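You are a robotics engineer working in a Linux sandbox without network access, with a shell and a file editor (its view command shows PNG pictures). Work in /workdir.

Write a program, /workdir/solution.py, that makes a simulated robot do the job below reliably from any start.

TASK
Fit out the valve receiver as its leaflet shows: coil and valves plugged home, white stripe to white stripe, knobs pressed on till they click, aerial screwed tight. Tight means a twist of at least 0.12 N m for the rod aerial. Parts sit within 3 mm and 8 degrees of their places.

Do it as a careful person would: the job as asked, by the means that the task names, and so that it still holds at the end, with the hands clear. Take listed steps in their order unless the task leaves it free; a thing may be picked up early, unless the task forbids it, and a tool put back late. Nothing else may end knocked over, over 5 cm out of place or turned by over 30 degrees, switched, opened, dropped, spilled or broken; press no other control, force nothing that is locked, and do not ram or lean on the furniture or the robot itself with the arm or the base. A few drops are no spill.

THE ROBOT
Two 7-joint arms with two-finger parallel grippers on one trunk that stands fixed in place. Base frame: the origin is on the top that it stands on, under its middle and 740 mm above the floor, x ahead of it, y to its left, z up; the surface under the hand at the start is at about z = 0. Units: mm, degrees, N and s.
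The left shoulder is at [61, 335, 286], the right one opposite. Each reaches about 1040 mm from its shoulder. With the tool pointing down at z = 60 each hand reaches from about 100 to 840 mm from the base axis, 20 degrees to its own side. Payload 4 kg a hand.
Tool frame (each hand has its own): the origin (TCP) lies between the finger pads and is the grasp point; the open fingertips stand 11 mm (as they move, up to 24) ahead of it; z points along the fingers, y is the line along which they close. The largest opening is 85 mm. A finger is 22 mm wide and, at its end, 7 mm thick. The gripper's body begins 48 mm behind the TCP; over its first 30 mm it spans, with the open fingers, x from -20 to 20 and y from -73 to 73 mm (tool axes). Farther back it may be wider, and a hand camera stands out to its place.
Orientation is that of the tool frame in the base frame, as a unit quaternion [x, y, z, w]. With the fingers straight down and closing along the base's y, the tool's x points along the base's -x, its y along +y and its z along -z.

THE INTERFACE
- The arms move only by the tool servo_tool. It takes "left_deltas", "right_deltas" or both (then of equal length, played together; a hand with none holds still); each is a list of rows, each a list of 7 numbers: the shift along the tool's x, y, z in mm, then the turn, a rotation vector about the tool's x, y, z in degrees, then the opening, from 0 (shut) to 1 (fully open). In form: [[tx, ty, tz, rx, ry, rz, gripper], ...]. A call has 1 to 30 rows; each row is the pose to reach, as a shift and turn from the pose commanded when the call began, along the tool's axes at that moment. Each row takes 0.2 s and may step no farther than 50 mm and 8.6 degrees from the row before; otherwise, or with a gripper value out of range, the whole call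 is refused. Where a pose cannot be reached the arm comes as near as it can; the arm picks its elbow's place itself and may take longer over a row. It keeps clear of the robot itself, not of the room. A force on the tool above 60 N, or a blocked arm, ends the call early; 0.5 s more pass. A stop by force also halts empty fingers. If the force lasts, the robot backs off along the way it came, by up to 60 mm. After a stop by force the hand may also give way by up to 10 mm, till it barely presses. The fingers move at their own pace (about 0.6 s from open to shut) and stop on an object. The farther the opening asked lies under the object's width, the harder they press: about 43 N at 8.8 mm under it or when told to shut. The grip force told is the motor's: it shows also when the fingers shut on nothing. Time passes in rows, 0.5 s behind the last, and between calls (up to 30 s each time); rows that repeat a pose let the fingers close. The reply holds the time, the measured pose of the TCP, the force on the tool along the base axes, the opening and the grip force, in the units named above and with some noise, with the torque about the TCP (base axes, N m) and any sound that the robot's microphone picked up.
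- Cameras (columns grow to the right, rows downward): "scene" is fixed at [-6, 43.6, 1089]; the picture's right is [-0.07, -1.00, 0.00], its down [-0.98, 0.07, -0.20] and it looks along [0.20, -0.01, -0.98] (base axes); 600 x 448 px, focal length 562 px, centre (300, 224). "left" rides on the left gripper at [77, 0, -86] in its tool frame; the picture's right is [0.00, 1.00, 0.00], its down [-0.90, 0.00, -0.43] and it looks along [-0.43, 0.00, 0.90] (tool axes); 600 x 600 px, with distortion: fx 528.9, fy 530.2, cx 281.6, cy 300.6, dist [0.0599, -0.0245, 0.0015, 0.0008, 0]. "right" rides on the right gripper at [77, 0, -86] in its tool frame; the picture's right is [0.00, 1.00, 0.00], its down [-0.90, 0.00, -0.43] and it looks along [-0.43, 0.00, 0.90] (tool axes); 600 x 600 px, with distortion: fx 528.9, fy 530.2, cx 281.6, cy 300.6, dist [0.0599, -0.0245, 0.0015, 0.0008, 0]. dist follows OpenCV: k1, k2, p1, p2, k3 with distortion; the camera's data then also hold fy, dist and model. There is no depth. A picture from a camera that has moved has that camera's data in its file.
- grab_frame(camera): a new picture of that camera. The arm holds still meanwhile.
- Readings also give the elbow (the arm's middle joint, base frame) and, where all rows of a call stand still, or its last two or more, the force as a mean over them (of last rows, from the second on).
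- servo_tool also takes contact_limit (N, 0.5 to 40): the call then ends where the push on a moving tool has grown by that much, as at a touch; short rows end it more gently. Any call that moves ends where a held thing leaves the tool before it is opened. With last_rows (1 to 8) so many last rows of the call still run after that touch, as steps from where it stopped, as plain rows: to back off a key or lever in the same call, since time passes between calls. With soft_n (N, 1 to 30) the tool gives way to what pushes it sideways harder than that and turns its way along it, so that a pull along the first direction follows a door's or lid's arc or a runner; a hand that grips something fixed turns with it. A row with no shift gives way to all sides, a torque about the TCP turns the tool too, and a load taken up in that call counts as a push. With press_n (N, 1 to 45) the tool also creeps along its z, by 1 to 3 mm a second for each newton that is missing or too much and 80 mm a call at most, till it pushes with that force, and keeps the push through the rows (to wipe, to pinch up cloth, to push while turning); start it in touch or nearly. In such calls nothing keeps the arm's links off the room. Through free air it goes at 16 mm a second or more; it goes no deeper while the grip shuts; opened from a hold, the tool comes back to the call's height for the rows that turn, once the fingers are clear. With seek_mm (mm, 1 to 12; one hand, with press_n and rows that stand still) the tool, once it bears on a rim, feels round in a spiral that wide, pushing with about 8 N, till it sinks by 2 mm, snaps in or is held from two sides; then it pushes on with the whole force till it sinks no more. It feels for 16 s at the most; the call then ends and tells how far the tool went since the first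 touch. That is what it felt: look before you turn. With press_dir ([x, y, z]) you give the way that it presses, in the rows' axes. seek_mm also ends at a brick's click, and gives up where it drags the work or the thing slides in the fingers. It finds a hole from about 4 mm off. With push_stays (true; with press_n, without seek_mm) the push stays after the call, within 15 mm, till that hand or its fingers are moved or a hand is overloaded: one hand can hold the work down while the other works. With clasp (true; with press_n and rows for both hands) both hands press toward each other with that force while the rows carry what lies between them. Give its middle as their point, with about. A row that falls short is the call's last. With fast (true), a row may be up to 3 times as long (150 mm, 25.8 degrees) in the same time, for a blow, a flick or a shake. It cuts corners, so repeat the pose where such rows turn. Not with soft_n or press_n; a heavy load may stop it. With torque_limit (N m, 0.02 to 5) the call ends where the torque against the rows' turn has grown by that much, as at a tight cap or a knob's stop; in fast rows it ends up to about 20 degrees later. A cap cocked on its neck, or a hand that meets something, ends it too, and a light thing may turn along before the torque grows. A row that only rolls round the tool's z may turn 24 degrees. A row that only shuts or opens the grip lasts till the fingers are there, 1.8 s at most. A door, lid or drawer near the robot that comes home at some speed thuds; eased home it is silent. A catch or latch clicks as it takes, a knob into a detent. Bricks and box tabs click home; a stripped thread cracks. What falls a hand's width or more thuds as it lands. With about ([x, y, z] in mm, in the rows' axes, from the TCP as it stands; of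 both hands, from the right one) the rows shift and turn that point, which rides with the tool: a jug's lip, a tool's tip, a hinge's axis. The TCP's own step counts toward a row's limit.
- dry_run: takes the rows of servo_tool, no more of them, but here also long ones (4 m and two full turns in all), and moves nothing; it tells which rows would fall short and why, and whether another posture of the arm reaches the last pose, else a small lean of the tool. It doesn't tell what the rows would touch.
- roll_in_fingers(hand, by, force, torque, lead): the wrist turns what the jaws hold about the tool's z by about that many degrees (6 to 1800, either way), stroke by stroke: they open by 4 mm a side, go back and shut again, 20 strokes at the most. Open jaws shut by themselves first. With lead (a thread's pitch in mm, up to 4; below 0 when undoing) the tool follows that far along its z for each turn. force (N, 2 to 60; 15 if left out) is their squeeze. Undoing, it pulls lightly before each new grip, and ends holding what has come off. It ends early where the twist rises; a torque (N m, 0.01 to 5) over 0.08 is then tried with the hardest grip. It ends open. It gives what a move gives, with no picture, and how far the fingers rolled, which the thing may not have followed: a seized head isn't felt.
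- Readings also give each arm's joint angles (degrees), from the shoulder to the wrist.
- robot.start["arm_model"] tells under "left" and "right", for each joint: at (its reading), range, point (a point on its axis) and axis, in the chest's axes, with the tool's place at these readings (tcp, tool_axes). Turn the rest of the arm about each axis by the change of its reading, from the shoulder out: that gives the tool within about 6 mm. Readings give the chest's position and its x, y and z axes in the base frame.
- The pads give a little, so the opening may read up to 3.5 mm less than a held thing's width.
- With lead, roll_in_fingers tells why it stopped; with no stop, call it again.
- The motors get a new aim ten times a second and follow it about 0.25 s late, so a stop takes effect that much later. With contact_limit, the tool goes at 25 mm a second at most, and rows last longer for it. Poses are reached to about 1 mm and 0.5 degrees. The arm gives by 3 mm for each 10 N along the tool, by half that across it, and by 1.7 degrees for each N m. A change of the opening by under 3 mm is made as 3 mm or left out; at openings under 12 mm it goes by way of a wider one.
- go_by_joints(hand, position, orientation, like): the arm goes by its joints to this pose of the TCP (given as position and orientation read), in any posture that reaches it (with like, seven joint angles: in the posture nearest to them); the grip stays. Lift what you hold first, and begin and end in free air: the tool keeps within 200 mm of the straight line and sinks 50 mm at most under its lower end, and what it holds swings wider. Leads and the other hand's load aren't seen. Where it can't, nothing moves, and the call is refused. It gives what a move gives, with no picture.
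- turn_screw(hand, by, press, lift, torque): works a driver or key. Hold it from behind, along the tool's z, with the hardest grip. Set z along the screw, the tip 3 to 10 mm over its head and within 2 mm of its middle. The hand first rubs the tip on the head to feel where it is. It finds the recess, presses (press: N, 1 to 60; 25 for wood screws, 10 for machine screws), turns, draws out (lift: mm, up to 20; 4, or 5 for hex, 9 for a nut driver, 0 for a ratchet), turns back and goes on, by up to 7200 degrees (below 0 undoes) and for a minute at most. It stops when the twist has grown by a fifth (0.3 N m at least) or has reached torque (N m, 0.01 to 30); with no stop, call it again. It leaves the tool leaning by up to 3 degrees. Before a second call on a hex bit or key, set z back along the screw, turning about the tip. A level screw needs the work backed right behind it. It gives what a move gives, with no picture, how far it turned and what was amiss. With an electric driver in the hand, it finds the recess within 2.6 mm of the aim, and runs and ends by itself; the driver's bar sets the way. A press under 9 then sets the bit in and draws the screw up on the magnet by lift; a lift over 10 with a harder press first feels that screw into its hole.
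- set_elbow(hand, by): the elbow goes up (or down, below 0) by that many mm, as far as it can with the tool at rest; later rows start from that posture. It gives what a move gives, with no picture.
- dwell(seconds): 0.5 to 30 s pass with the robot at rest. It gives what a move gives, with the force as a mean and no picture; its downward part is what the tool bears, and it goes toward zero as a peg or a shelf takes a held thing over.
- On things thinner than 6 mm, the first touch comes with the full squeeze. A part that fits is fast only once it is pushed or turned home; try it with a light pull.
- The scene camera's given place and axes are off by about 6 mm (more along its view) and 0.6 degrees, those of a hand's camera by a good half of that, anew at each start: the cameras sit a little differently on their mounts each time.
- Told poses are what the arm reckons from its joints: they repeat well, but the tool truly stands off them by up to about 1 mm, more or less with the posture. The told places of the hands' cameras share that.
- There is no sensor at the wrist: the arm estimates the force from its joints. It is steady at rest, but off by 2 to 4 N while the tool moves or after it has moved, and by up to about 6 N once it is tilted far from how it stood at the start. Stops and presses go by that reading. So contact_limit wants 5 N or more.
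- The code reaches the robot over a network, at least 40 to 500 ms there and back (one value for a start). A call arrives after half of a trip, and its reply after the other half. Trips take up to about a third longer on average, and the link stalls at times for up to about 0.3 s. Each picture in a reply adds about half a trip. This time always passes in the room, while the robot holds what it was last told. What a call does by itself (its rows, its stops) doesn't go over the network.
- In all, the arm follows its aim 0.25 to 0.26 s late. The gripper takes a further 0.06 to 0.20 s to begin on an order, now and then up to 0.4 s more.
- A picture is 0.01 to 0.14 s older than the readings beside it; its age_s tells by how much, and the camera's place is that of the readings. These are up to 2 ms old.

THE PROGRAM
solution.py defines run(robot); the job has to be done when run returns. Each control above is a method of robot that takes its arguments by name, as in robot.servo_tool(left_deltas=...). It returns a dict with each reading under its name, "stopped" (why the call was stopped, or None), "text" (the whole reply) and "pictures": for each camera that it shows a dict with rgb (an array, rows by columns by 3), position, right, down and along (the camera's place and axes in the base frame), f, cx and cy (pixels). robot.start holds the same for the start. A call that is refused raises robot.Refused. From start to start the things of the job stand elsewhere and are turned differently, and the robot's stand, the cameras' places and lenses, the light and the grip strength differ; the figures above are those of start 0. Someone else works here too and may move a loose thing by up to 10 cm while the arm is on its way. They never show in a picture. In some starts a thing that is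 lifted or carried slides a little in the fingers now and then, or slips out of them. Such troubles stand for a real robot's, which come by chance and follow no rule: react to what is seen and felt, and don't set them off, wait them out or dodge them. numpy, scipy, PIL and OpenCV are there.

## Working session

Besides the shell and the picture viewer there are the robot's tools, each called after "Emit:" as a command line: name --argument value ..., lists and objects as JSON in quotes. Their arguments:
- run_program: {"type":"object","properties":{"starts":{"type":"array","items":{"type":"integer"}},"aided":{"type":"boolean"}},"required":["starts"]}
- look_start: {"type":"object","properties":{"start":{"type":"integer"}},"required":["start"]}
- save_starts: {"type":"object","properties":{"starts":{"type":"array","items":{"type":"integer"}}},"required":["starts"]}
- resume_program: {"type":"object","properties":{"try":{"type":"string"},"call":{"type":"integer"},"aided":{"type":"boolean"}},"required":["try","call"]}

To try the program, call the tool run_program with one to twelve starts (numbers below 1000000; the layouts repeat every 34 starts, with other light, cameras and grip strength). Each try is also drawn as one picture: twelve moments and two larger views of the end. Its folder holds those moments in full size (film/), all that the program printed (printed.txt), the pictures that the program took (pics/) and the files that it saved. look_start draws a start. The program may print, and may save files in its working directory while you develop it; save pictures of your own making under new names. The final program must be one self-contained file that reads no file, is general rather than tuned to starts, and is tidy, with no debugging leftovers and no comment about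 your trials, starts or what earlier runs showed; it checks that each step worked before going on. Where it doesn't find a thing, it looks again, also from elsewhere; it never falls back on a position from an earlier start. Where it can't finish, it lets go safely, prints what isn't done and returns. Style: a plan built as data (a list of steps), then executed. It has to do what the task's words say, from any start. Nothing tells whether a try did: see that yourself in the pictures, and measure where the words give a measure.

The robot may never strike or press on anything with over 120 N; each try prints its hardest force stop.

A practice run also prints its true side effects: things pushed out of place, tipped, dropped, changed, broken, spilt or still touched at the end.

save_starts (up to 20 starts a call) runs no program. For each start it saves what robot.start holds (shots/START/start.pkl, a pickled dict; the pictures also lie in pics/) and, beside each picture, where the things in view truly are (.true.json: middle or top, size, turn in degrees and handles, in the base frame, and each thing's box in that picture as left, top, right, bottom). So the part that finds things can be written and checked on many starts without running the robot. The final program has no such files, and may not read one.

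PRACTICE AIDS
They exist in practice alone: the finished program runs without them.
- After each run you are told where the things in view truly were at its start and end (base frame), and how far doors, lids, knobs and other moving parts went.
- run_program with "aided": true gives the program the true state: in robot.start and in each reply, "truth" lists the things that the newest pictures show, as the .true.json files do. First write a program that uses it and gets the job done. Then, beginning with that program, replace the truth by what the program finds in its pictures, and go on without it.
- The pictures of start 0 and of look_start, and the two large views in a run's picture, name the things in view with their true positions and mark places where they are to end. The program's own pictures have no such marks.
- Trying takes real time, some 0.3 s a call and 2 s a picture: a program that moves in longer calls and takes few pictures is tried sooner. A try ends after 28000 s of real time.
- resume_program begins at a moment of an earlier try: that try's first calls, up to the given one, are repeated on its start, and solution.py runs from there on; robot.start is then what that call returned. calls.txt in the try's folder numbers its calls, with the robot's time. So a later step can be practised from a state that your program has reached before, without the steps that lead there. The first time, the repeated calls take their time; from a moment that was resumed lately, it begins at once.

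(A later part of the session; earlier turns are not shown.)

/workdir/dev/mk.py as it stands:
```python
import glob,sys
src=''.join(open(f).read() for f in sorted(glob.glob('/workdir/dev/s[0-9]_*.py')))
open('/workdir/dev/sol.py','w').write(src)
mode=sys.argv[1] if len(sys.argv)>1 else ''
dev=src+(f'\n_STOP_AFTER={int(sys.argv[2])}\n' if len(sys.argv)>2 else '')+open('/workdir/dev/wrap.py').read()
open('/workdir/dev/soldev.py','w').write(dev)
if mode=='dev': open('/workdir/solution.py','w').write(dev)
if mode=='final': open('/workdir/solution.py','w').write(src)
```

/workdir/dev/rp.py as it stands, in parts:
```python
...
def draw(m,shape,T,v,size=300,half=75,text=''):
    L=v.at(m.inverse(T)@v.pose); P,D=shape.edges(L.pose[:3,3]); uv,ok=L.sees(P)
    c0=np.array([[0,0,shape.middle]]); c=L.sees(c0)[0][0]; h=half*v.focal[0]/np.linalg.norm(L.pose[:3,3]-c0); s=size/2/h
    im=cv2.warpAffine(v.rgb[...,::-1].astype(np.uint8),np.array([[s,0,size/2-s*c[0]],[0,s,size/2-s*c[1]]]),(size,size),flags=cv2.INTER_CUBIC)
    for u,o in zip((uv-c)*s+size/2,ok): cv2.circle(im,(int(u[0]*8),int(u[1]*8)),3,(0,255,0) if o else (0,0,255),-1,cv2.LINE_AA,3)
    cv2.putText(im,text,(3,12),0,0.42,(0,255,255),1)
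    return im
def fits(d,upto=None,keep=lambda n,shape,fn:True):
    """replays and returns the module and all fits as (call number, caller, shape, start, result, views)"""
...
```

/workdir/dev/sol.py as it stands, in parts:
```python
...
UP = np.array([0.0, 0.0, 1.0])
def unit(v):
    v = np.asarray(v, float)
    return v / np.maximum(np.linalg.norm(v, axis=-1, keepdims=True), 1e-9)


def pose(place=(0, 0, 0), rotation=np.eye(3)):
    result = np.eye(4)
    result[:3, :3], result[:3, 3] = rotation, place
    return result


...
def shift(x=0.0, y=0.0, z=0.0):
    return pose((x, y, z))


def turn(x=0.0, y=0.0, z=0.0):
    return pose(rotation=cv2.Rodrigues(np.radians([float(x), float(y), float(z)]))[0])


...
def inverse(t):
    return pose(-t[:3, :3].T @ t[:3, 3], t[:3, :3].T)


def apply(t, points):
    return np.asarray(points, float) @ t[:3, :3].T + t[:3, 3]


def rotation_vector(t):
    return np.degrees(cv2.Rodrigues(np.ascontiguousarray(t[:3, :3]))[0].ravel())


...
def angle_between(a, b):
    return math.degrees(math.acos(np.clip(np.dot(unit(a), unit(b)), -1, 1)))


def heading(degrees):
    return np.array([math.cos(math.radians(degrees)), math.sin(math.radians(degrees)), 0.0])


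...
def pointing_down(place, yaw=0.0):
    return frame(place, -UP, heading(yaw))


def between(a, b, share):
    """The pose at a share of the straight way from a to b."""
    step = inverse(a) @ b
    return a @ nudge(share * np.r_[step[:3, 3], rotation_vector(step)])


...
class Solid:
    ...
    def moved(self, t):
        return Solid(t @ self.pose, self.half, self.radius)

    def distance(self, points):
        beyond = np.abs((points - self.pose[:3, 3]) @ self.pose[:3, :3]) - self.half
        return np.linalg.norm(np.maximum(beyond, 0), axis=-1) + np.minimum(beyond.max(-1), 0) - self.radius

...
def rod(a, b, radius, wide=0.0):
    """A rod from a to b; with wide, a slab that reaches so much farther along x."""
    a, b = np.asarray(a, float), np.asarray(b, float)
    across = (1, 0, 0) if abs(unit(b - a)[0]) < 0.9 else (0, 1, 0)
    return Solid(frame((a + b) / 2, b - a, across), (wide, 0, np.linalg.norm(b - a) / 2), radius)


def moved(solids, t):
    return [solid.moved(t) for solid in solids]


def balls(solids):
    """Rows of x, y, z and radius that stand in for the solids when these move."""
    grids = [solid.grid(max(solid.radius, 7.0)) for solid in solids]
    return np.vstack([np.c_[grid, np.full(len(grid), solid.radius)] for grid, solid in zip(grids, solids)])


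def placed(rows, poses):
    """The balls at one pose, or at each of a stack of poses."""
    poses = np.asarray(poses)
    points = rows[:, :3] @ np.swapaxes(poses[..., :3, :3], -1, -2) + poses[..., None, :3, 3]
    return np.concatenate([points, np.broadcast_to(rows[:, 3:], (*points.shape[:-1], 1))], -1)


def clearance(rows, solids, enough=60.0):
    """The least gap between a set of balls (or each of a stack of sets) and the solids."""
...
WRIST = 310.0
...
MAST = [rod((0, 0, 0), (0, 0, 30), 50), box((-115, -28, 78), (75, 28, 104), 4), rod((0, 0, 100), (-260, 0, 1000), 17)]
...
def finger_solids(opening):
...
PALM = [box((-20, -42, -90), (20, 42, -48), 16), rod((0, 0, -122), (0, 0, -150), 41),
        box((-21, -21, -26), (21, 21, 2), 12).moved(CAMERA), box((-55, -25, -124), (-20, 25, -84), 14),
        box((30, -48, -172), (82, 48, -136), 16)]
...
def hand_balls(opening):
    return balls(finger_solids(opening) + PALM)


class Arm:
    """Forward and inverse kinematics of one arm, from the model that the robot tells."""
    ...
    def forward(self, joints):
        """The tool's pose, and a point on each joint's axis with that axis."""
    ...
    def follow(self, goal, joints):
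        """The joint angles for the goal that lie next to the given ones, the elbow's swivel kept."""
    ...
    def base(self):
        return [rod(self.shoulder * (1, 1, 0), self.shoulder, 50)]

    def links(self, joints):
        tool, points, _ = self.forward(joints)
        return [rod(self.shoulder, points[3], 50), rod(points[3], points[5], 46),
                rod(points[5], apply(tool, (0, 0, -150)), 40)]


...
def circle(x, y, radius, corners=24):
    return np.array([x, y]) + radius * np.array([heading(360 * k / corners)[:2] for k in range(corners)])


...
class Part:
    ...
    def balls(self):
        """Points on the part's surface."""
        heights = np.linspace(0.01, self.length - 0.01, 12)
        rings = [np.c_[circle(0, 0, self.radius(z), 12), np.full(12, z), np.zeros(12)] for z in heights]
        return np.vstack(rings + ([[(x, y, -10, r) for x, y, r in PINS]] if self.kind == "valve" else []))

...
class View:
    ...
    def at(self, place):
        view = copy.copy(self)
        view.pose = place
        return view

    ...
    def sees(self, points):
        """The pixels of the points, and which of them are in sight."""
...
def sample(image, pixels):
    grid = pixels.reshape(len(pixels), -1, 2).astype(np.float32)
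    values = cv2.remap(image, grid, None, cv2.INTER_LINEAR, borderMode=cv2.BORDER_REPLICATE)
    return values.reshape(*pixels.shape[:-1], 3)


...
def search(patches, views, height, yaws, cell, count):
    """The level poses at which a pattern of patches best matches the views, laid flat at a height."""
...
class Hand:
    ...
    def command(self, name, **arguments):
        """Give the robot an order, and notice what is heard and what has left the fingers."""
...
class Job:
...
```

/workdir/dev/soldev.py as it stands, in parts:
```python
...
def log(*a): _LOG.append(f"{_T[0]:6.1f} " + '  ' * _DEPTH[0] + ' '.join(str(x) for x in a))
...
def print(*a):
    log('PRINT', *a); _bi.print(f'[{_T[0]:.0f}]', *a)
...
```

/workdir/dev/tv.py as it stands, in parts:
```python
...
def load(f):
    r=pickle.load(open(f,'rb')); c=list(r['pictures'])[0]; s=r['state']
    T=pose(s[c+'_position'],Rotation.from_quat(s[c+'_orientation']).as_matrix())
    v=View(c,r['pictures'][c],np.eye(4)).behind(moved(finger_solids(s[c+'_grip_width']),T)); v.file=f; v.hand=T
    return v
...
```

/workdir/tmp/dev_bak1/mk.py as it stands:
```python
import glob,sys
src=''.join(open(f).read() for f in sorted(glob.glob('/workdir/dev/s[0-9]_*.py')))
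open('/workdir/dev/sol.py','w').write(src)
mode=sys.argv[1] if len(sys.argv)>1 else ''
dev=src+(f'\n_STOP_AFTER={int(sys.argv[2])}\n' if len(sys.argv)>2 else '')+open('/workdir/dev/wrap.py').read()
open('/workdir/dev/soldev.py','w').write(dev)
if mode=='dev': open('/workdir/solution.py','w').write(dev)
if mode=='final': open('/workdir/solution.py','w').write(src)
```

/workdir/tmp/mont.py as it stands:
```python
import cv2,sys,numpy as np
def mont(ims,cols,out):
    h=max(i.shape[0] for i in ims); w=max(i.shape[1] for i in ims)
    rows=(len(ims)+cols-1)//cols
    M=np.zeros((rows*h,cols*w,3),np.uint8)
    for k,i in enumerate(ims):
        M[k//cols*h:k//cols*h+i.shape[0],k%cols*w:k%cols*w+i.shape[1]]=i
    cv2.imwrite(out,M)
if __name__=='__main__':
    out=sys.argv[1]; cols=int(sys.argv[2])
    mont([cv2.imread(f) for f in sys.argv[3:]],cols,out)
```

```bash
cd /workdir && grep -v '#' runs/019_start3/log.txt | cut -c1-220 | sed -n 1,200p | awk 'NR>25' | head -110
```

```text
 109.8       confirm green coil True 0.46 [ 523.4 -213.9   26.9] [-51 -86   2]
 109.8       choose_grasp green coil right cost 12 w 29/49 at [ 518.  -223.2   40.5] lean 1 on part [-13.4   0.   11. ]
 120.9   > hand_over right
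 120.9     check_hold right 0.70 [11.2  0.2 12.5] [-100.    -0.7   -0.1]
 133.4     check_hold right 0.62 [ 9.9 -0.1 13.9] [-100.    -0.1    0.1]
 141.8   > line_up left
 141.8     > inspect left
 166.2       stripe 77.0 0.30 [ 0.1  0.5 60.6] [   1.4   -2.3 -100. ] [-0.5  0.4 -1.3 -0.   0.1 -0.2]
 166.2     inspect left [ 0.5 -0.3 48.2] [  -0.     1.4 -100. ]
 175.1     check_slip left [ 3.2 44.5 39.4]
 175.1     confirm_cabinet  0.80 [265.1  65.7  87.1  -0.2  -1.1  13.5]
 176.4     check_slip left [ 2.  41.2 39.4]
 176.4     confirm_cabinet  0.77 [265.1  65.5  87.    0.1  -1.3  13.5]
 180.0   standing_proud left [ 0.1 -0.1 10.8  0.1 -0.2 -0.4]
 185.3   standing_proud left [ 0.2 -0.2  8.3 -0.1 -0.1 -0.4]
 185.3   standing_proud left [ 0.2 -0.2  8.3 -0.1 -0.1 -0.4]
 185.3   standing_proud left [ 0.2 -0.2  8.3 -0.1 -0.1 -0.4]
 195.8 > push_home red valve
 195.8   > pick_up red valve
 195.8     > close_in red valve
 195.8       choose_grasp red valve right cost 29 w 29/49 at [192.8 287.   32.8] lean 24 on part [-17.3  -3.7  21.9]
 195.8       > look_twice right
 214.1         REFUSED go_by_joints it found no way there; nothing moved
 214.1         REFUSED go_by_joints it found no way there; nothing moved
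 215.2         REFUSED go_by_joints it found no way there; nothing moved
 216.1         REFUSED go_by_joints it found no way there; nothing moved
 225.9         REFUSED go_by_joints it found no way there; nothing moved
 244.0         REFUSED go_by_joints it found no way there; nothing moved
 252.9         REFUSED go_by_joints it found no way there; nothing moved
 254.1         REFUSED go_by_joints it found no way there; nothing moved
 256.1         REFUSED go_by_joints it found no way there; nothing moved
 266.7         REFUSED go_by_joints it found no way there; nothing moved
 293.8         REFUSED go_by_joints it found no way there; nothing moved
 293.8         TROUBLE the right arm finds no free way
 293.8 PRINT Trouble: the right arm finds no free way.
 293.8 > recover 
 295.0 > push_home red valve
 295.0   > pick_up red valve
 295.0     > close_in red valve
 295.0       choose_grasp red valve right cost 29 w 29/49 at [192.8 287.   32.8] lean 24 on part [-17.3  -3.7  21.9]
 295.0       > look_twice right
 297.3         REFUSED go_by_joints it found no way there; nothing moved
 297.3         REFUSED go_by_joints it found no way there; nothing moved
 298.4         REFUSED go_by_joints it found no way there; nothing moved
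 299.2         REFUSED go_by_joints it found no way there; nothing moved
 309.2         REFUSED go_by_joints it found no way there; nothing moved
 327.3         REFUSED go_by_joints it found no way there; nothing moved
 336.2         REFUSED go_by_joints it found no way there; nothing moved
 337.5         REFUSED go_by_joints it found no way there; nothing moved
 338.9         REFUSED go_by_joints it found no way there; nothing moved
 349.7         REFUSED go_by_joints it found no way there; nothing moved
 377.1         REFUSED go_by_joints it found no way there; nothing moved
 377.1         TROUBLE the right arm finds no free way
 377.1 PRINT Trouble: the right arm finds no free way.
 377.1 > recover 
 378.3 > push_home red valve
 378.3   > pick_up red valve
 378.3     > close_in red valve
 378.3       choose_grasp red valve right cost 29 w 29/49 at [192.8 287.   32.8] lean 24 on part [-17.3  -3.7  21.9]
 378.3       > look_twice right
 380.4         REFUSED go_by_joints it found no way there; nothing moved
 380.4         REFUSED go_by_joints it found no way there; nothing moved
 381.4         REFUSED go_by_joints it found no way there; nothing moved
 382.3         REFUSED go_by_joints it found no way there; nothing moved
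 392.2         REFUSED go_by_joints it found no way there; nothing moved
 410.4         REFUSED go_by_joints it found no way there; nothing moved
 419.3         REFUSED go_by_joints it found no way there; nothing moved
 420.6         REFUSED go_by_joints it found no way there; nothing moved
 422.0         REFUSED go_by_joints it found no way there; nothing moved
 432.8         REFUSED go_by_joints it found no way there; nothing moved
 460.1         REFUSED go_by_joints it found no way there; nothing moved
 460.1         TROUBLE the right arm finds no free way
 460.1 PRINT Trouble: the right arm finds no free way.
 460.1 > recover 
 461.4 > push_home red valve
 461.4   > pick_up red valve
 461.4     > close_in red valve
 461.4       choose_grasp red valve right cost 29 w 29/49 at [192.8 287.   32.8] lean 24 on part [-17.3  -3.7  21.9]
 461.4       > look_twice right
 463.7         REFUSED go_by_joints it found no way there; nothing moved
 463.7         REFUSED go_by_joints it found no way there; nothing moved
 464.7         REFUSED go_by_joints it found no way there; nothing moved
 465.6         REFUSED go_by_joints it found no way there; nothing moved
 475.5         REFUSED go_by_joints it found no way there; nothing moved
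 493.8         REFUSED go_by_joints it found no way there; nothing moved
 502.6         REFUSED go_by_joints it found no way there; nothing moved
 503.9         REFUSED go_by_joints it found no way there; nothing moved
 505.9         REFUSED go_by_joints it found no way there; nothing moved
 516.5         REFUSED go_by_joints it found no way there; nothing moved
 543.7         REFUSED go_by_joints it found no way there; nothing moved
 543.7         TROUBLE the right arm finds no free way
 543.7 PRINT Trouble: the right arm finds no free way.
 543.7 > recover 
 545.0 > push_home red valve
 545.0   > pick_up red valve
 545.0     > close_in red valve
 545.0       choose_grasp red valve right cost 29 w 29/49 at [192.8 287.   32.8] lean 24 on part [-17.3  -3.7  21.9]
 545.0       > look_twice right
 547.1         REFUSED go_by_joints it found no way there; nothing moved
 547.1         REFUSED go_by_joints it found no way there; nothing moved
 548.2         REFUSED go_by_joints it found no way there; nothing moved
 549.0         REFUSED go_by_joints it found no way there; nothing moved
 559.0         REFUSED go_by_joints it found no way there; nothing moved
 577.1         REFUSED go_by_joints it found no way there; nothing moved
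 586.0         REFUSED go_by_joints it found no way there; nothing moved
 587.4         REFUSED go_by_joints it found no way there; nothing moved
 588.7         REFUSED go_by_joints it found no way there; nothing moved
 599.5         REFUSED go_by_joints it found no way there; nothing moved
 626.9         REFUSED go_by_joints it found no way there; nothing moved
 626.9         TROUBLE the right arm finds no free way
```

```bash
cd /workdir && python dev/rp.py runs/019_start2 56 coil 50; grep -n -i 'stripe' runs/019_start2/log.txt | cut -c1-250
```

```text
91: 178.4       stripe None 0.32 [-0.5 -0.4 58.1] [  -1.     1.5 -100. ] [-1.1 -1.2  1.   0.1  0.1 -0.4]
92: 178.4       TROUBLE the stripe of the green coil does not show
93: 178.4 PRINT Trouble: the stripe of the green coil does not show.
105: 210.0       stripe None 0.29 [-0.3  0.  57.6] [  -1.8   -1.1 -100. ] [-0.8 -0.6 -0.4 -0.1 -0.  -0.2]
106: 210.0       TROUBLE the stripe of the green coil does not show
107: 210.0 PRINT Trouble: the stripe of the green coil does not show.
119: 241.7       stripe None 0.29 [ 0.1 -0.5 58. ] [  -0.8    1.8 -100. ] [-0.9 -1.   0.7  0.   0.1 -0.3]
120: 241.7       TROUBLE the stripe of the green coil does not show
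121: 241.7 PRINT Trouble: the stripe of the green coil does not show.
133: 273.4       stripe None 0.30 [-0.  -0.4 57.4] [  -0.3    1.4 -100. ] [-0.7 -1.1  0.6 -0.1 -0.  -0.2]
134: 273.4       TROUBLE the stripe of the green coil does not show
135: 273.4 PRINT Trouble: the stripe of the green coil does not show.
```

View /workdir/tmp/a.png

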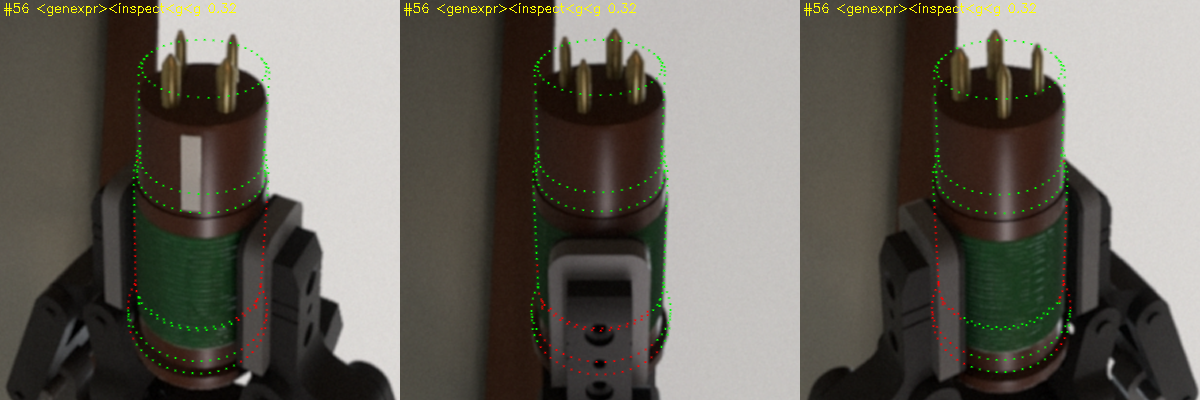

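```bash
cd /workdir && sed -n 78,92p runs/019_start2/log.txt | cut -c1-200; awk '$1>=195 && $1<=294' runs/019_start3/log.txt | cut -c1-170 | head -50
```

```text
 149.4     #46 servo l [350.8  32.2 300.1] J [  7   7  -7 121 -59  56  29] F [3.  1.9 4.3] w 33.6 40.8 tz -0.21 
 150.6     #47 servo r [350.7 -11.9 286.3] J [ 15   9  -4 120 -58  51 -71] F [ 0.3 -1.6  0.8] w 59.6 0.0 tz 0.09 
 151.9     #48 servo r [350.6 -47.2 322. ] J [ 11   4  -1 118 -52  60 -74] F [ 0.  -0.7  0.5] w 59.6 0.0 tz 0.1 
 151.9   > line_up left
 151.9     > inspect left
 153.2       #49 servo r [350.6 -47.1 321.8] J [ 11   4  -1 117 -52  60 -74] F [ 0.1 -0.8  0.5] w 85.3 0.0 tz 0.1 
 154.4       #50 servo r [350.2 -47.4 315.1] J [ 11   5  -1 118 -53  59 -73] F [ 0.7 -0.9  3.3] w 85.3 0.0 tz 0.06 
 162.6       #51 go_by l [350.1  35.4 311. ] J [  12    5   -3  119  -54   57 -103] F [1.9 0.5 3.2] w 33.6 40.5 tz 0.0 
 162.6       #52 pic right
 170.5       #53 go_by l [350.6  36.  310.9] J [ 15   5   0 119 -54  58  17] F [1.1 1.  3.9] w 33.6 41.2 tz -0.01 
 170.5       #54 pic right
 178.4       #55 go_by l [350.1  36.  310.7] J [ 10   5  -4 119 -54  57 137] F [0.3 0.8 3.2] w 33.6 41.2 tz 0.15 
 178.4       #56 pic right
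 178.4       stripe None 0.32 [-0.5 -0.4 58.1] [  -1.     1.5 -100. ] [-1.1 -1.2  1.   0.1  0.1 -0.4]
 178.4       TROUBLE the stripe of the green coil does not show
 195.8   #77 servo l [135.2  68.2 243. ] J [ 63   0 -14 119   2  61 166] F [-0.3 -0.2  0.5] w 45.6 0.0 tz -0.05 
 195.8 > push_home red valve
 195.8   > pick_up red valve
 195.8     > close_in red valve
 195.8       choose_grasp red valve right cost 29 w 29/49 at [192.8 287.   32.8] lean 24 on part [-17.3  -3.7  21.9]
 195.8       > look_twice right
 205.1         #78 go_by l [351.1 435.7 329.8] J [ 10  -1  30 103   0  78   0] F [0.7 0.  0.1] w 45.6 0.0 tz 0.02 
 214.1         #79 go_by r [249.5 244.4 244.8] J [ 76  30  -5  82  22  50 161] F [1.5 0.7 1.1] w 85.0 0.0 tz 0.08 
 214.1         #80 pic right
 214.1         REFUSED go_by_joints it found no way there; nothing moved
 214.1         REFUSED go_by_joints it found no way there; nothing moved
 215.2         #83 go_by r [249.8 244.2 244.9] J [ 76  30  -5  82  22  50 161] F [1.4 0.7 1.2] w 85.0 0.1 tz 0.09 
 215.2         REFUSED go_by_joints it found no way there; nothing moved
 216.1         #85 go_by r [249.8 244.2 244.9] J [ 76  30  -5  82  22  50 161] F [1.5 0.6 1.1] w 85.0 0.1 tz 0.09 
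 216.1         REFUSED go_by_joints it found no way there; nothing moved
 217.1         #87 go_by r [249.8 244.2 244.9] J [ 76  30  -5  82  22  50 161] F [1.4 0.7 1.1] w 85.0 0.0 tz 0.08 
 225.9         #88 go_by r [ 350.8 -404.2  330. ] J [ -3  -1  11 104   0  78   0] F [ 0.   0.5 -0.2] w 85.0 0.0 tz 0.04 
 225.9         REFUSED go_by_joints it found no way there; nothing moved
 235.2         #90 go_by r [249.6 244.1 244.7] J [ 76  30  -4  82  22  50 161] F [1.  1.2 0.1] w 85.0 0.3 tz 0.0 
 244.0         #91 go_by r [ 351.1 -404.3  329.9] J [ -5  -1   9 104   0  78   0] F [0.1 1.5 0.5] w 85.0 0.0 tz -0.06 
 244.0         REFUSED go_by_joints it found no way there; nothing moved
 252.9         #93 go_by r [174.8 271.  303.1] J [ 85  30  -4  71  21  63 157] F [ 1.3  0.5 -0.6] w 85.0 0.1 tz -0.02 
 252.9         REFUSED go_by_joints it found no way there; nothing moved
 254.1         #95 go_by r [249.4 244.2 303.8] J [ 76  28  -5  75  20  59 165] F [ 0.   2.4 -0.1] w 85.0 0.1 tz -0.19 
 254.1         REFUSED go_by_joints it found no way there; nothing moved
 255.0         #97 go_by r [249.4 244.4 303.7] J [ 76  28  -5  75  20  59 165] F [-0.1  2.4 -0.1] w 85.0 0.0 tz -0.2 
 256.1         #98 go_by r [174.5 271.2 303.2] J [ 85  30  -4  71  21  64 157] F [1.1 0.4 0.2] w 85.0 0.0 tz 0.04 
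 256.1         REFUSED go_by_joints it found no way there; nothing moved
 257.6         #100 go_by r [249.2 244.1 304.3] J [ 77  28  -3  75  18  59 166] F [0.3 0.3 0.7] w 85.0 0.0 tz 0.03 
 266.7         #101 go_by r [ 350.5 -404.1  330.4] J [ -2  -1  13 104   0  78   0] F [0.6 0.1 0.2] w 85.0 0.1 tz 0.13 
 266.7         REFUSED go_by_joints it found no way there; nothing moved
 276.1         #103 go_by r [249.3 244.4 304.1] J [ 77  28  -3  75  19  60 166] F [-0.7  0.8 -0.2] w 85.0 0.1 tz -0.06 
 285.2         #104 go_by r [ 351.4 -404.1  329.9] J [ -4  -1  10 104   0  78   0] F [1.3 2.2 0.8] w 85.0 0.1 tz 0.08 
 293.8         #105 go_by r [174.8 271.  303.9] J [ 86  30  -3  71  21  63 158] F [-0.3  1.9  1.1] w 85.0 0.1 tz -0.12 
 293.8         REFUSED go_by_joints it found no way there; nothing moved
 293.8         TROUBLE the right arm finds no free way
 293.8 PRINT Trouble: the right arm finds no free way.
 293.8 > recover 
```

```bash
cd /workdir && cat > tmp/t20.py <<'E'
import sys; sys.path.insert(0,'dev')
from rp import *
d=sys.argv[1]; n=int(sys.argv[2])
m,F=fits(d,n,lambda k,s,fn:k==n and 'inspect' in fn)
for f in F: print(f[1][:20], round(f[4].support,2), f[4].pose[:3,3], f[3][:3,3])
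f=max(F,key=lambda f:f[4].support)[4]
ring = m.circle(0, 0, 14.9, 360)
points = np.dstack([np.tile(ring[:, None], (1, 8, 1)), np.tile(np.linspace(5, 19, 8), (360, 1))])
for view in f.views:
    local = view.at(m.inverse(f.pose) @ view.pose)
    pixels, seen = local.sees(points)
    light = np.log(np.median(m.sample(view.rgb, pixels).min(2), 1) + 15)
    so = np.minimum(np.roll(light, 4), np.roll(light, -4)) - np.maximum(np.roll(light, 13), np.roll(light, -13))
    facing = np.clip((m.unit(local.pose[:2, 3] - ring) * m.unit(ring)).sum(1) - 0.35, 0, None) * seen.mean(1)
    k=np.argmax(so*(facing>0)); print(k, so[k], facing[k], np.round(light[(k+np.arange(-20,21,2))%360]*10))
mont([draw(m,F[0][2],f.pose,v,400,50) for v in f.views],3,'tmp/a.png')
E
python tmp/t20.py runs/019_start2 56
```

```text
<genexpr><inspect<g< 0.58 [-0.5 -0.3 49.6] [-0.1  0.  50.6]
<genexpr><inspect<g< 0.57 [-0.5 -0.3 50.4] [-0.1  0.  56.6]
<genexpr><inspect<g< 0.58 [-0.4 -0.3 48.8] [-0.1  0.  44.6]
<genexpr><inspect<g< 0.32 [-0.5 -0.4 58.1] [-0.   0.  62.6]
42 0.42158985 0.6248177746253781 [46. 47. 47. 46. 46. 49. 50. 50. 50. 50. 50. 50. 50. 45. 38. 37. 37. 37. 37. 37. 37.]
144 0.6179743 0.643361604080931 [35. 36. 36. 37. 38. 39. 40. 42. 44. 45. 46. 45. 44. 43. 41. 39. 38. 37. 36. 36. 36.]
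265 0.63149977 0.6466450708325616 [37. 37. 37. 38. 39. 40. 41. 43. 45. 46. 47. 46. 45. 44. 42. 41. 39. 38. 37. 37. 37.]
```

```bash
cd /workdir && cp solution.py tmp/sol_019.py && python dev/mk.py && cat dev/sol.py > solution.py && cat >> solution.py <<'E'

def run(robot):
    import pickle
    job = Job(robot); R, L = job.right, job.left
    def dry(h, goals):
        rows = []
        for g in goals:
            w = inverse(h.pose) @ g
            rows.append([*map(float, w[:3, 3]), *map(float, rotation_vector(w)), 0.6])
        try:
            r = robot.dry_run(**{h.side + '_deltas': rows})
        except robot.Refused as e:
            return str(e)
        return {k: v for k, v in r.items() if k != 'pictures' and not k.startswith(('left_', 'right_', 'chest'))}
    p = R.pose
    print(dry(R, [shift(-8 * k, 3 * k) @ p for k in range(1, 16)]))
    print(dry(R, [shift(-75, 27) @ p]))
    print(dry(R, [shift(-75, 27, 60) @ p, shift(-75, 27, 0) @ p, shift(-57, 43, -212) @ p]))
    print(dry(R, [shift(0, 0, -20) @ p]))
    print(np.round(p, 2))
E
```

```text
(no output)
```

Emit:
resume_program --try "019_start3" --call 80

```text
start 3: the program ran to its end; ended at 215 s after 4 calls; force stops 0; side effects: none; picture: runs/020_start3/film.png
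truly, at the start (base frame, mm): receiver cabinet middle [266.0, 64.0, 46.0], turned 13.0 degrees; green coil middle [507.0, -241.0, 25.0], turned -22.0 degrees; red valve middle [193.0, 272.0, 24.0], turned -23.0 degrees; gold valve middle [445.0, -314.0, 24.0], turned -114.0 degrees; silver valve middle [484.0, 96.0, 26.0], turned 109.0 degrees; clear valve middle [447.0, 356.0, 28.0], turned 70.0 degrees; small cream knob middle [371.0, 315.0, 19.0], turned -166.0 degrees; large orange knob middle [474.0, -94.0, 19.0], turned -168.0 degrees; rod aerial middle [281.0, -231.0, 88.0], turned 90.0 degrees; beige work board middle [361.0, 14.0, 17.0], turned -90.0 degrees; valve receiver leaflet middle [647.0, 27.0, 133.0], turned -90.0 degrees
truly, at the end (base frame, mm): receiver cabinet middle [266.0, 64.0, 46.0], turned 14.0 degrees; green coil middle [136.0, 68.0, 114.0], turned 14.0 degrees; red valve middle [193.0, 272.0, 24.0], turned -23.0 degrees; silver valve middle [484.0, 96.0, 26.0], turned 109.0 degrees; clear valve middle [447.0, 356.0, 28.0], turned 70.0 degrees; small cream knob middle [371.0, 315.0, 19.0], turned -166.0 degrees; large orange knob middle [474.0, -94.0, 19.0], turned -168.0 degrees; beige work board middle [361.0, 14.0, 17.0], turned -90.0 degrees
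{'stopped': None, 'text': 'right hand would fall short: row 9, 10, 11, 12, 13, 14, 15 (row 9: the arm would meet the other arm; short by 8.0 mm and 0.0 degrees; no clear posture reaches the last pose from here)', 'right hand would fall short': 'row 9, 10, 11, 12, 13, 14, 15 (row 9: the arm would meet the other arm; short by 8.0 mm and 0.0 degrees; no clear posture reaches the last pose from here)'}
{'stopped': None, 'text': 'right hand would fall short: row 1 (row 1: the arm would meet the other arm; short by 10.0 mm and 0.0 degrees; no clear posture reaches the last pose from here; it does with the tool turned by [4.0, 14.0, 5.0] degrees about the base axes)', 'right hand would fall short': 'row 1 (row 1: the arm would meet the other arm; short by 10.0 mm and 0.0 degrees; no clear posture reaches the last pose from here; it does with the tool turned by [4.0, 14.0, 5.0] degrees about the base axes)'}
{'stopped': None, 'text': 'right hand would fall short: row 2, 3 (row 2: the arm would meet the other arm; short by 57.0 mm and 0.0 degrees; another posture of the arm reaches the last pose)', 'right hand would fall short': 'row 2, 3 (row 2: the arm would meet the other arm; short by 57.0 mm and 0.0 degrees; another posture of the arm reaches the last pose)'}
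{'stopped': None, 'text': 'every row is in reach', 'every row is in reach': ''}
[[-2.500e-01 -9.200e-01  3.000e-01  2.496e+02]
 [-9.000e-01  3.300e-01  2.700e-01  2.443e+02]
 [-3.400e-01 -2.100e-01 -9.200e-01  2.450e+02]
 [ 0.000e+00  0.000e+00  0.000e+00  1.000e+00]]
```

```bash
cd /workdir && cat dev/sol.py > solution.py && cat >> solution.py <<'E'

def run(robot):
    import pickle, re
    job = Job(robot); R, L = job.right, job.left
    out = []
    def dry(h, goals):
        rows = []
        for g in goals:
            w = inverse(h.pose) @ g
            rows.append([*map(float, w[:3, 3]), *map(float, rotation_vector(w)), 0.6])
        try:
            return robot.dry_run(**{h.side + '_deltas': rows})['text']
        except robot.Refused as e:
            return 'REF ' + str(e)
    rng = np.random.default_rng(0)
    def test(h, start, target, tag):
        way = target - start[:3, 3]; n = np.linalg.norm(way)
        goals = [between(h.pose, shift(z=max(0, 250 - start[2, 3])) @ start, s) for s in (0.33, 0.66, 1)] + [start] + [pose(way / n * 7 * k) @ start for k in range(1, 27)]
        out.append((tag, h.side, h.joints.copy(), h.other.joints.copy(), goals, dry(h, goals)))
    for yaw0 in (-120, -60):
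        R.command('go_by_joints', hand='right', position=[330, 200, 260], orientation=Rotation.from_matrix(pointing_down((0, 0, 0), yaw0)[:3, :3]).as_quat().tolist())
        for k in range(45):
            z = rng.choice([30, 120, 245]); az = rng.uniform(-60, 5)
            s = pointing_down(np.r_[61, 335, z] + 250 * heading(az), yaw0 + rng.uniform(-35, 35)) @ turn(*(rng.uniform(-25, 25, 2) * rng.integers(2)))
            test(R, s, np.r_[61, 335, z], 'other')
    for yaw0 in (0, 90, 180):
        R.command('go_by_joints', hand='right', position=[330, 0, 260], orientation=Rotation.from_matrix(pointing_down((0, 0, 0), yaw0)[:3, :3]).as_quat().tolist())
        for k in range(30):
            z = rng.choice([30, 120, 245]); az = rng.uniform(-10, 50)
            s = pointing_down(np.r_[0, 0, z] + 250 * heading(az), yaw0 + rng.uniform(-35, 35)) @ turn(*(rng.uniform(-25, 25, 2) * rng.integers(2)))
            test(R, s, np.r_[0, 0, z], 'mast')
        for k in range(20):
            z = rng.choice([30, 120, 245]); az = rng.uniform(-10, 60)
            s = pointing_down(np.r_[61, -335, z] + 300 * heading(az), yaw0 + rng.uniform(-35, 35)) @ turn(*(rng.uniform(-25, 25, 2) * rng.integers(2)))
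            test(R, s, np.r_[61, -335, z], 'own')
    pickle.dump((out, robot.start['arm_model'], robot.start['chest position']), open('dry.pkl', 'wb'))
E
```

```text
(no output)
```

Emit:
resume_program --try "019_start3" --call 80

```text
start 3: the program ran to its end; ended at 260 s after 245 calls; force stops 0; side effects: none; picture: runs/021_start3/film.png
truly, at the start (base frame, mm): receiver cabinet middle [266.0, 64.0, 46.0], turned 13.0 degrees; green coil middle [507.0, -241.0, 25.0], turned -22.0 degrees; red valve middle [193.0, 272.0, 24.0], turned -23.0 degrees; gold valve middle [445.0, -314.0, 24.0], turned -114.0 degrees; silver valve middle [484.0, 96.0, 26.0], turned 109.0 degrees; clear valve middle [447.0, 356.0, 28.0], turned 70.0 degrees; small cream knob middle [371.0, 315.0, 19.0], turned -166.0 degrees; large orange knob middle [474.0, -94.0, 19.0], turned -168.0 degrees; rod aerial middle [281.0, -231.0, 88.0], turned 90.0 degrees; beige work board middle [361.0, 14.0, 17.0], turned -90.0 degrees; valve receiver leaflet middle [647.0, 27.0, 133.0], turned -90.0 degrees
truly, at the end (base frame, mm): receiver cabinet middle [266.0, 64.0, 46.0], turned 14.0 degrees; green coil middle [136.0, 68.0, 114.0], turned 14.0 degrees; red valve middle [193.0, 272.0, 24.0], turned -23.0 degrees; gold valve middle [445.0, -314.0, 24.0], turned -114.0 degrees; silver valve middle [484.0, 96.0, 26.0], turned 109.0 degrees; clear valve middle [447.0, 356.0, 28.0], turned 70.0 degrees; small cream knob middle [371.0, 315.0, 19.0], turned -166.0 degrees; large orange knob middle [474.0, -94.0, 19.0], turned -168.0 degrees; rod aerial middle [281.0, -231.0, 88.0], turned 90.0 degrees; beige work board middle [361.0, 14.0, 17.0], turned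 -90.0 degrees; valve receiver leaflet middle [647.0, 27.0, 133.0], turned -90.0 degrees
```

```bash
cd /workdir && cat > tmp/t21.py <<'E'
import sys,re,pickle; sys.path.insert(0,'dev')
from sol import *
np.set_printoptions(suppress=True,precision=0,linewidth=200)
out,am,ch=pickle.load(open('runs/021_start3/dry.pkl','rb'))
A={s:Arm(am[s],np.array(ch)) for s in am}
print(A['left'].points, A['left'].shoulder)
import collections
C=collections.Counter()
for tag,side,j,jo,goals,text in out:
    m=re.search(r'\(row (\d+): ([^;]*); short by ([\d.]+) mm and ([\d.]+)',text)
    if not m: C[tag,'ok' if 'every' in text else text[:50]]+=1; continue
    k=int(m[1])-1; C[tag,m[2],k>3]+=1
    if k<=3 or 'meet' not in m[2]: continue
    g=goals[k]; d=unit(goals[k][:3,3]-goals[k-1][:3,3]); g=pose(-d*float(m[3]))@g
    a=A[side]; o=A['left']
    hb=placed(hand_balls(51),g); wb=balls([rod(apply(g,(0,0,-150)),apply(g,(0,0,-WRIST)),40)])
    S={'other':o.base()+o.links(jo)[:1],'mast':MAST,'own':a.base()}[tag]
    res=[]
    for s in S:
        dd=s.distance(hb[:,:3])-hb[:,3]; i=dd.argmin(); res.append(f'{dd[i]:4.0f}/{clearance(wb,[s],200):4.0f}')
    dd=np.min([s.distance(hb[:,:3])-hb[:,3] for s in S],0); i=dd.argmin()
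    print(tag,m[2][19:],g[:3,3],f'lean {angle_between(g[:3,2],-UP):.0f}',*res,'ball',hand_balls(51)[i],'z',round(hb[i,2]))
for k,v in C.items(): print(k,v)
E
python tmp/t21.py | sort | cut -c1-150
```

```text
 [ 63. 334. 286.]
 [136. 294. 479.]
 [208. 244. 671.]
 [385. 353. 659.]
 [474. 410. 486.]] [ 60. 330. 286.]
 [474. 410. 654.]
('mast', "the arm would meet the robot's body", True) 29
('mast', 'ok') 59
('mast', 'the arm would meet the other arm', False) 2
('other', "the arm would meet the robot's body", True) 28
('other', 'joint 4 at its end (1 is at the shoulder)', False) 9
('other', 'joint 4, 6 at its end (1 is at the shoulder)', False) 1
('other', 'joint 6 at its end (1 is at the shoulder)', False) 4
('other', 'joint 6 at its end (1 is at the shoulder)', True) 1
('other', 'joint 6, 7 at its end (1 is at the shoulder)', False) 5
('other', 'joint 7 at its end (1 is at the shoulder)', False) 2
('other', 'ok') 1
('other', 'the arm is stretched', False) 2
('other', 'the arm would meet the other arm', False) 1
('other', 'the arm would meet the other arm', True) 36
('own', "the arm would meet the robot's body", True) 4
('own', 'joint 4 at its end (1 is at the shoulder)', False) 3
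('own', 'joint 4 at its end (1 is at the shoulder)', True) 30
('own', 'ok') 23
[[ 60. 330. 158.]
mast the robot's body [ 61.  60. 120.] lean 17   38/ 155   17/ 119   14/  61 ball [ -6. -61. -77.   8.] z 192
mast the robot's body [ 70.  61. 120.] lean 0   54/ 167   -1/ 130   -1/  73 ball [ 10. -32.  20.   1.] z 100
mast the robot's body [ 78.  45. 245.] lean 22  148/ 200  109/ 200    5/  69 ball [ 91.  -9. -95.  12.] z 314
mast the robot's body [ 84.  12. 120.] lean 0   54/ 165    0/ 127   -3/  72 ball [ 91.   0. -95.  12.] z 215
mast the robot's body [ 84. -11. 120.] lean 0   51/ 165   -4/ 127   -3/  72 ball [10. 32. 20.  1.] z 100
mast the robot's body [ 88.  12. 245.] lean 25  148/ 200  108/ 200    4/  68 ball [ 91.  -9. -95.  12.] z 309
mast the robot's body [ 88.  73. 120.] lean 22   70/ 154   24/ 115   -2/  69 ball [ 91.   9. -95.  12.] z 194
mast the robot's body [ 96.  -9. 120.] lean 18   58/ 159    9/ 121   -4/  69 ball [ 91.   9. -95.  12.] z 203
mast the robot's body [100.  -8.  30.] lean 20   12/  95  -19/  40   27/  77 ball [  6. -56. -55.   8.] z 93
mast the robot's body [101.  23.  30.] lean 0    8/  93  -16/  42   26/  65 ball [ -4. -26. -64.  16.] z 94
mast the robot's body [103.  19.  30.] lean 0   31/  93    4/  42   -6/  66 ball [ 91.   9. -95.  12.] z 125
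mast the robot's body [104.  34.  30.] lean 0   10/  95  -20/  43   25/  69 ball [ -6. -58. -62.   8.] z 92
mast the robot's body [104.  34.  30.] lean 24   11/  99  -20/  44   32/  87 ball [  0. -58. -62.   8.] z 90
mast the robot's body [109.  55.  30.] lean 6   23/  93   -5/  42   -5/  66 ball [ 89.   9. -91.  12.] z 111
mast the robot's body [110.   5.  30.] lean 0    9/  96  -20/  45   24/  71 ball [ -6. -58. -62.   8.] z 92
mast the robot's body [130. -21.  30.] lean 20   21/  89   -1/  38   40/  67 ball [  6. -59. -70.   8.] z 81
mast the robot's body [145.  58.  30.] lean 19    9/  88  -25/  36   11/  55 ball [ 91.  -9. -95.  12.] z 91
mast the robot's body [65. 33. 30.] lean 0    3/  77  -17/  36    9/  34 ball [ -4.  13. -64.  16.] z 94
mast the robot's body [72. -1. 30.] lean 25    1/  95  -13/  39   38/  82 ball [  4. -26. -64.  16.] z 99
mast the robot's body [72. 57. 30.] lean 18   11/ 100  -16/  63   38/  80 ball [  0. -54. -47.   8.] z 92
mast the robot's body [75. 38. 30.] lean 11    5/  74  -26/  33    9/  33 ball [ -4.  26. -64.  16.] z 88
mast the robot's body [80. 41. 30.] lean 0    8/  85   -5/  38   31/  50 ball [ -4.   0. -64.  16.] z 94
mast the robot's body [83.  9. 30.] lean 18    5/ 103   -4/  49   35/  87 ball [  4. -26. -64.  16.] z 96
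mast the robot's body [84.  8. 30.] lean 0   18/  82  -17/  37   -6/  46 ball [  4.  13. -64.  16.] z 94
mast the robot's body [85. 40. 30.] lean 23    9/ 114  -12/  60   48/ 105 ball [ -6.  52. -40.   8.] z 86
mast the robot's body [87. -4. 30.] lean 5   23/  85  -13/  37   -6/  52 ball [  4.  26. -64.  16.] z 96
mast the robot's body [88. 19. 30.] lean 23    9/ 106  -16/  51   43/  95 ball [  6. -52. -40.   8.] z 87
mast the robot's body [91. 14. 30.] lean 12   29/  69  -18/  33    5/  24 ball [ -4.  13. -74.  16.] z 101
mast the robot's body [97.  3. 30.] lean 16   19/  68  -25/  30   10/  24 ball [ -4.  26. -64.  16.] z 90
other the other arm [108. 278. 245.] lean 21    5/  64   -1/  29 ball [-41. -11. -98.  14.] z 351
other the other arm [125. 283. 245.] lean 15   17/  58  -10/  16 ball [-41.  11. -98.  14.] z 347
other the other arm [126. 241.  30.] lean 0    4/  20   62/  21 ball [ -41.   11. -110.   14.] z 140
other the other arm [127. 232.  30.] lean 17    6/   8   60/   9 ball [ -6.  61. -77.   8.] z 106
other the other arm [131. 260. 245.] lean 21   16/  90   23/  61 ball [-10.  32.  20.   1.] z 234
other the other arm [132. 246. 245.] lean 28   21/ 108   21/  87 ball [ 5. 36. 11.  3.] z 250
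other the other arm [135. 254. 245.] lean 0   22/  63    1/  18 ball [-41. -11. -98.  14.] z 343
other the other arm [136. 250.  30.] lean 0    5/  20   62/  20 ball [ -41.    0. -110.   14.] z 140
other the other arm [136. 254. 245.] lean 9   25/  65    5/  24 ball [-41. -11. -98.  14.] z 342
other the other arm [140. 263. 245.] lean 29   15/ 108   20/  87 ball [10. 32. 20.  1.] z 243
other the other arm [144. 229.  30.] lean 19   10/  11   65/  12 ball [ -41.  -11. -110.   14.] z 125
other the other arm [144. 259.  30.] lean 0    6/  19   61/  19 ball [ -6.  61. -77.   8.] z 107
other the other arm [149. 274. 245.] lean 0   21/  61   -1/  16 ball [-41.  11. -98.  14.] z 343
other the other arm [150. 299. 245.] lean 25   11/  93   23/  67 ball [-10.  32.  20.   1.] z 237
other the other arm [152. 234. 245.] lean 0   27/  82   22/  44 ball [ -6.  61. -77.   8.] z 322
other the other arm [158. 269. 245.] lean 0   21/  69   18/  26 ball [-41.  11. -98.  14.] z 343
other the other arm [160. 239. 120.] lean 14   10/  34   11/  32 ball [  66.   32. -156.   16.] z 279
other the other arm [162. 163.  30.] lean 24   59/  34  101/  31 ball [ -41.   11. -110.   14.] z 123
other the other arm [162. 318. 120.] lean 10    3/  24   23/  25 ball [-41.  11. -98.  14.] z 220
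other the other arm [163. 252. 245.] lean 10   26/  96   24/  64 ball [ -6.  61. -77.   8.] z 330
other the other arm [168. 262. 245.] lean 0   24/  78   19/  39 ball [ -6.  61. -77.   8.] z 322
other the other arm [172. 277. 245.] lean 13   21/  71   20/  32 ball [ -6.  61. -77.   8.] z 312
other the other arm [179. 254. 245.] lean 11   20/  68    4/   4 ball [  56.   32. -156.   16.] z 393
other the other arm [179. 280. 245.] lean 0   21/  79   16/  39 ball [ -6.  61. -77.   8.] z 322
other the other arm [181. 277. 245.] lean 0   19/  81   13/  42 ball [  6.  61. -77.   8.] z 322
other the other arm [183. 281. 245.] lean 11   20/  81   16/  45 ball [ -6.  61. -77.   8.] z 318
other the other arm [185. 307. 245.] lean 0   19/  77   14/  37 ball [ -6.  61. -77.   8.] z 322
other the other arm [190. 180. 245.] lean 25   61/  77   47/ -11 ball [   0.    0. -150.   41.] z 381
other the other arm [202. 238.  30.] lean 19   36/  16   82/  10 ball [ -41.   11. -110.   14.] z 125
other the other arm [205. 259. 245.] lean 15   27/  72   25/  -1 ball [  0.  61. -77.   8.] z 304
other the other arm [206. 276. 120.] lean 11   25/  31   37/   7 ball [ -6.  61. -77.   8.] z 184
other the other arm [217. 167.  30.] lean 24   73/  13  112/  10 ball [   0.    0. -150.   41.] z 167
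other the other arm [242. 301. 120.] lean 26   30/   8   34/ -27 ball [   0.    0. -150.   41.] z 255
other the other arm [254. 297. 120.] lean 18   63/  54   67/  27 ball [ -41.   11. -110.   14.] z 212
other the other arm [283. 282. 245.] lean 24   86/ 102   75/  11 ball [   0.    0. -150.   41.] z 382
other the other arm [307. 341. 245.] lean 29   59/ 108   43/  12 ball [  66.   32. -156.   16.] z 348
other the robot's body [112. 248.  30.] lean 26    5/  37   85/  70 ball [ -6.  61. -77.   8.] z 122
other the robot's body [119. 242.  30.] lean 27   12/  55   99/  91 ball [ -6.  61. -77.   8.] z 122
other the robot's body [121. 283.  30.] lean 21    9/  39   82/  72 ball [-41.   0. -98.  14.] z 136
other the robot's body [125. 245.  30.] lean 4    6/  25   65/  32 ball [-41.  11. -98.  14.] z 130
other the robot's body [131. 266. 120.] lean 24   10/  63   50/  66 ball [-10.  32.  20.   1.] z 115
other the robot's body [134. 241. 120.] lean 0    8/  26   26/  26 ball [ -6.  61. -77.   8.] z 197
other the robot's body [136. 295.  30.] lean 21    4/  47   89/  81 ball [-10.  32.  20.   1.] z 21
other the robot's body [141. 288.  30.] lean 25    9/  39   85/  73 ball [-41.  11. -98.  14.] z 130
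other the robot's body [142. 255.  30.] lean 0    6/  21   62/  21 ball [ -6.  61. -77.   8.] z 107
other the robot's body [143. 256.  30.] lean 0    5/  21   62/  21 ball [ -41.   11. -110.   14.] z 140
other the robot's body [146. 249.  30.] lean 17    7/  24   69/  33 ball [ -41.   11. -110.   14.] z 136
other the robot's body [146. 249.  30.] lean 27   20/  72  104/ 106 ball [ -6.  50. -32.   8.] z 75
other the robot's body [149. 253. 120.] lean 17    5/  21   23/  23 ball [ -41.   11. -110.   14.] z 225
other the robot's body [151. 263.  30.] lean 0    6/  23   64/  23 ball [ -41.  -11. -110.   14.] z 140
other the robot's body [152. 237. 120.] lean 0   13/  41   31/  41 ball [  6.  61. -77.   8.] z 197
other the robot's body [155. 290.  30.] lean 26    7/  33   82/  63 ball [-41. -11. -98.  14.] z 128
other the robot's body [160. 273. 120.] lean 0    8/  25   25/  25 ball [ -6.  61. -77.   8.] z 197
other the robot's body [164. 259.  30.] lean 0   13/  36   63/  36 ball [  6.  61. -77.   8.] z 107
other the robot's body [165. 263.  30.] lean 0   12/  35   61/  35 ball [  56.   32. -156.   16.] z 186
other the robot's body [168. 296.  30.] lean 0    9/  23   64/  23 ball [ -41.   11. -110.   14.] z 140
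other the robot's body [168. 309. 120.] lean 0    7/  20   20/  20 ball [ -41.   11. -110.   14.] z 230
other the robot's body [170. 292.  30.] lean 18   21/  73  108/ 101 ball [ -6.  50. -32.   8.] z 77
other the robot's body [173. 269. 120.] lean 0   12/  38   38/  38 ball [ -6.  61. -77.   8.] z 197
other the robot's body [173. 275. 120.] lean 0   12/  35   35/  36 ball [ -6.  61. -77.   8.] z 197
other the robot's body [173. 308.  30.] lean 0    9/  25   65/  25 ball [ -41.   11. -110.   14.] z 140
other the robot's body [175. 264. 120.] lean 0   13/  42   42/  42 ball [  0.  61. -77.   8.] z 197
other the robot's body [175. 288. 120.] lean 0   12/  32   32/  32 ball [ -6.  61. -77.   8.] z 197
other the robot's body [193. 308.  30.] lean 0   16/  45   81/  45 ball [ -6.  61. -77.   8.] z 107
own the robot's body [ 139. -228.  245.] lean 0   17/  79 ball [  6. -56. -55.   8.] z 300
own the robot's body [ 147. -245.  245.] lean 0   12/  73 ball [ -6. -56. -55.   8.] z 300
own the robot's body [ 175. -255.  245.] lean 11   10/  64 ball [ -6. -61. -77.   8.] z 310
own the robot's body [ 185. -332.  245.] lean 0   13/  76 ball [ -6. -56. -55.   8.] z 300
```

```bash
cd /workdir && cat > tmp/t22.py <<'E'
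import sys,re,pickle; sys.path.insert(0,'dev')
from sol import *
np.set_printoptions(suppress=True,precision=0,linewidth=200)
out,am,ch=pickle.load(open('runs/021_start3/dry.pkl','rb'))
A={s:Arm(am[s],np.array(ch)) for s in am}
for tag,side,j,jo,goals,text in out:
    m=re.search(r'\(row (\d+): ([^;]*); short by ([\d.]+) mm and ([\d.]+)',text)
    if not m: continue
    k=int(m[1])-1
    if 'other arm' not in m[2] or k<=3: continue
    g=goals[k]; d=unit(goals[k][:3,3]-goals[k-1][:3,3]); g=pose(-d*float(m[3]))@g
    a=A[side]; o=A['left']; q=j
    for gg in goals[:k]+[g]:
        q=a.follow(gg,q)
    hb=placed(hand_balls(51),g); L=a.links(q)
    S=o.base()+o.links(jo)+moved(finger_solids(46)+PALM,o.forward(jo)[0])
    M=np.array([[clearance(b,[s],200) for s in S[:4]]+[clearance(b,S[4:],200)] for b in [hb]+[balls([l]) for l in L]])
    i=np.unravel_index(M.argmin(),M.shape)
    print(f'{M.min():3.0f}',['hand','upper','fore','wrist'][i[0]],['base','upper','fore','wrist','hand'][i[1]],g[:3,3],end=' | ')
E
python tmp/t22.py
```

```text
 15 hand base [140. 263. 245.] |  -1 fore upper [179. 254. 245.] |  24 hand upper [163. 252. 245.] |  16 hand base [131. 260. 245.] |  -6 fore upper [205. 259. 245.] | -17 fore upper [190. 180. 245.] |  16 hand upper [183. 281. 245.] |   6 fore upper [127. 232.  30.] |   5 fore upper [307. 341. 245.] |   6 hand base [144. 259.  30.] |  10 hand base [160. 239. 120.] |  19 hand upper [168. 262. 245.] |  13 hand upper [181. 277. 245.] |  25 fore upper [162. 163.  30.] |  22 hand upper [152. 234. 245.] |  21 hand base [132. 246. 245.] |  20 hand upper [172. 277. 245.] |   4 fore upper [217. 167.  30.] | -10 hand upper [125. 283. 245.] |  16 hand upper [179. 280. 245.] | Traceback (most recent call last):
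  File "/workdir/tmp/t22.py", line 14, in <module>
    q=a.follow(gg,q)
  File "/workdir/dev/sol.py", line 225, in follow
    joints[free] += np.degrees(step * min(1.0, 0.5 / np.abs(step).max()))
    ~~~~~~^^^^^^
IndexError: too many indices for array: array is 0-dimensional, but 1 were indexed
```

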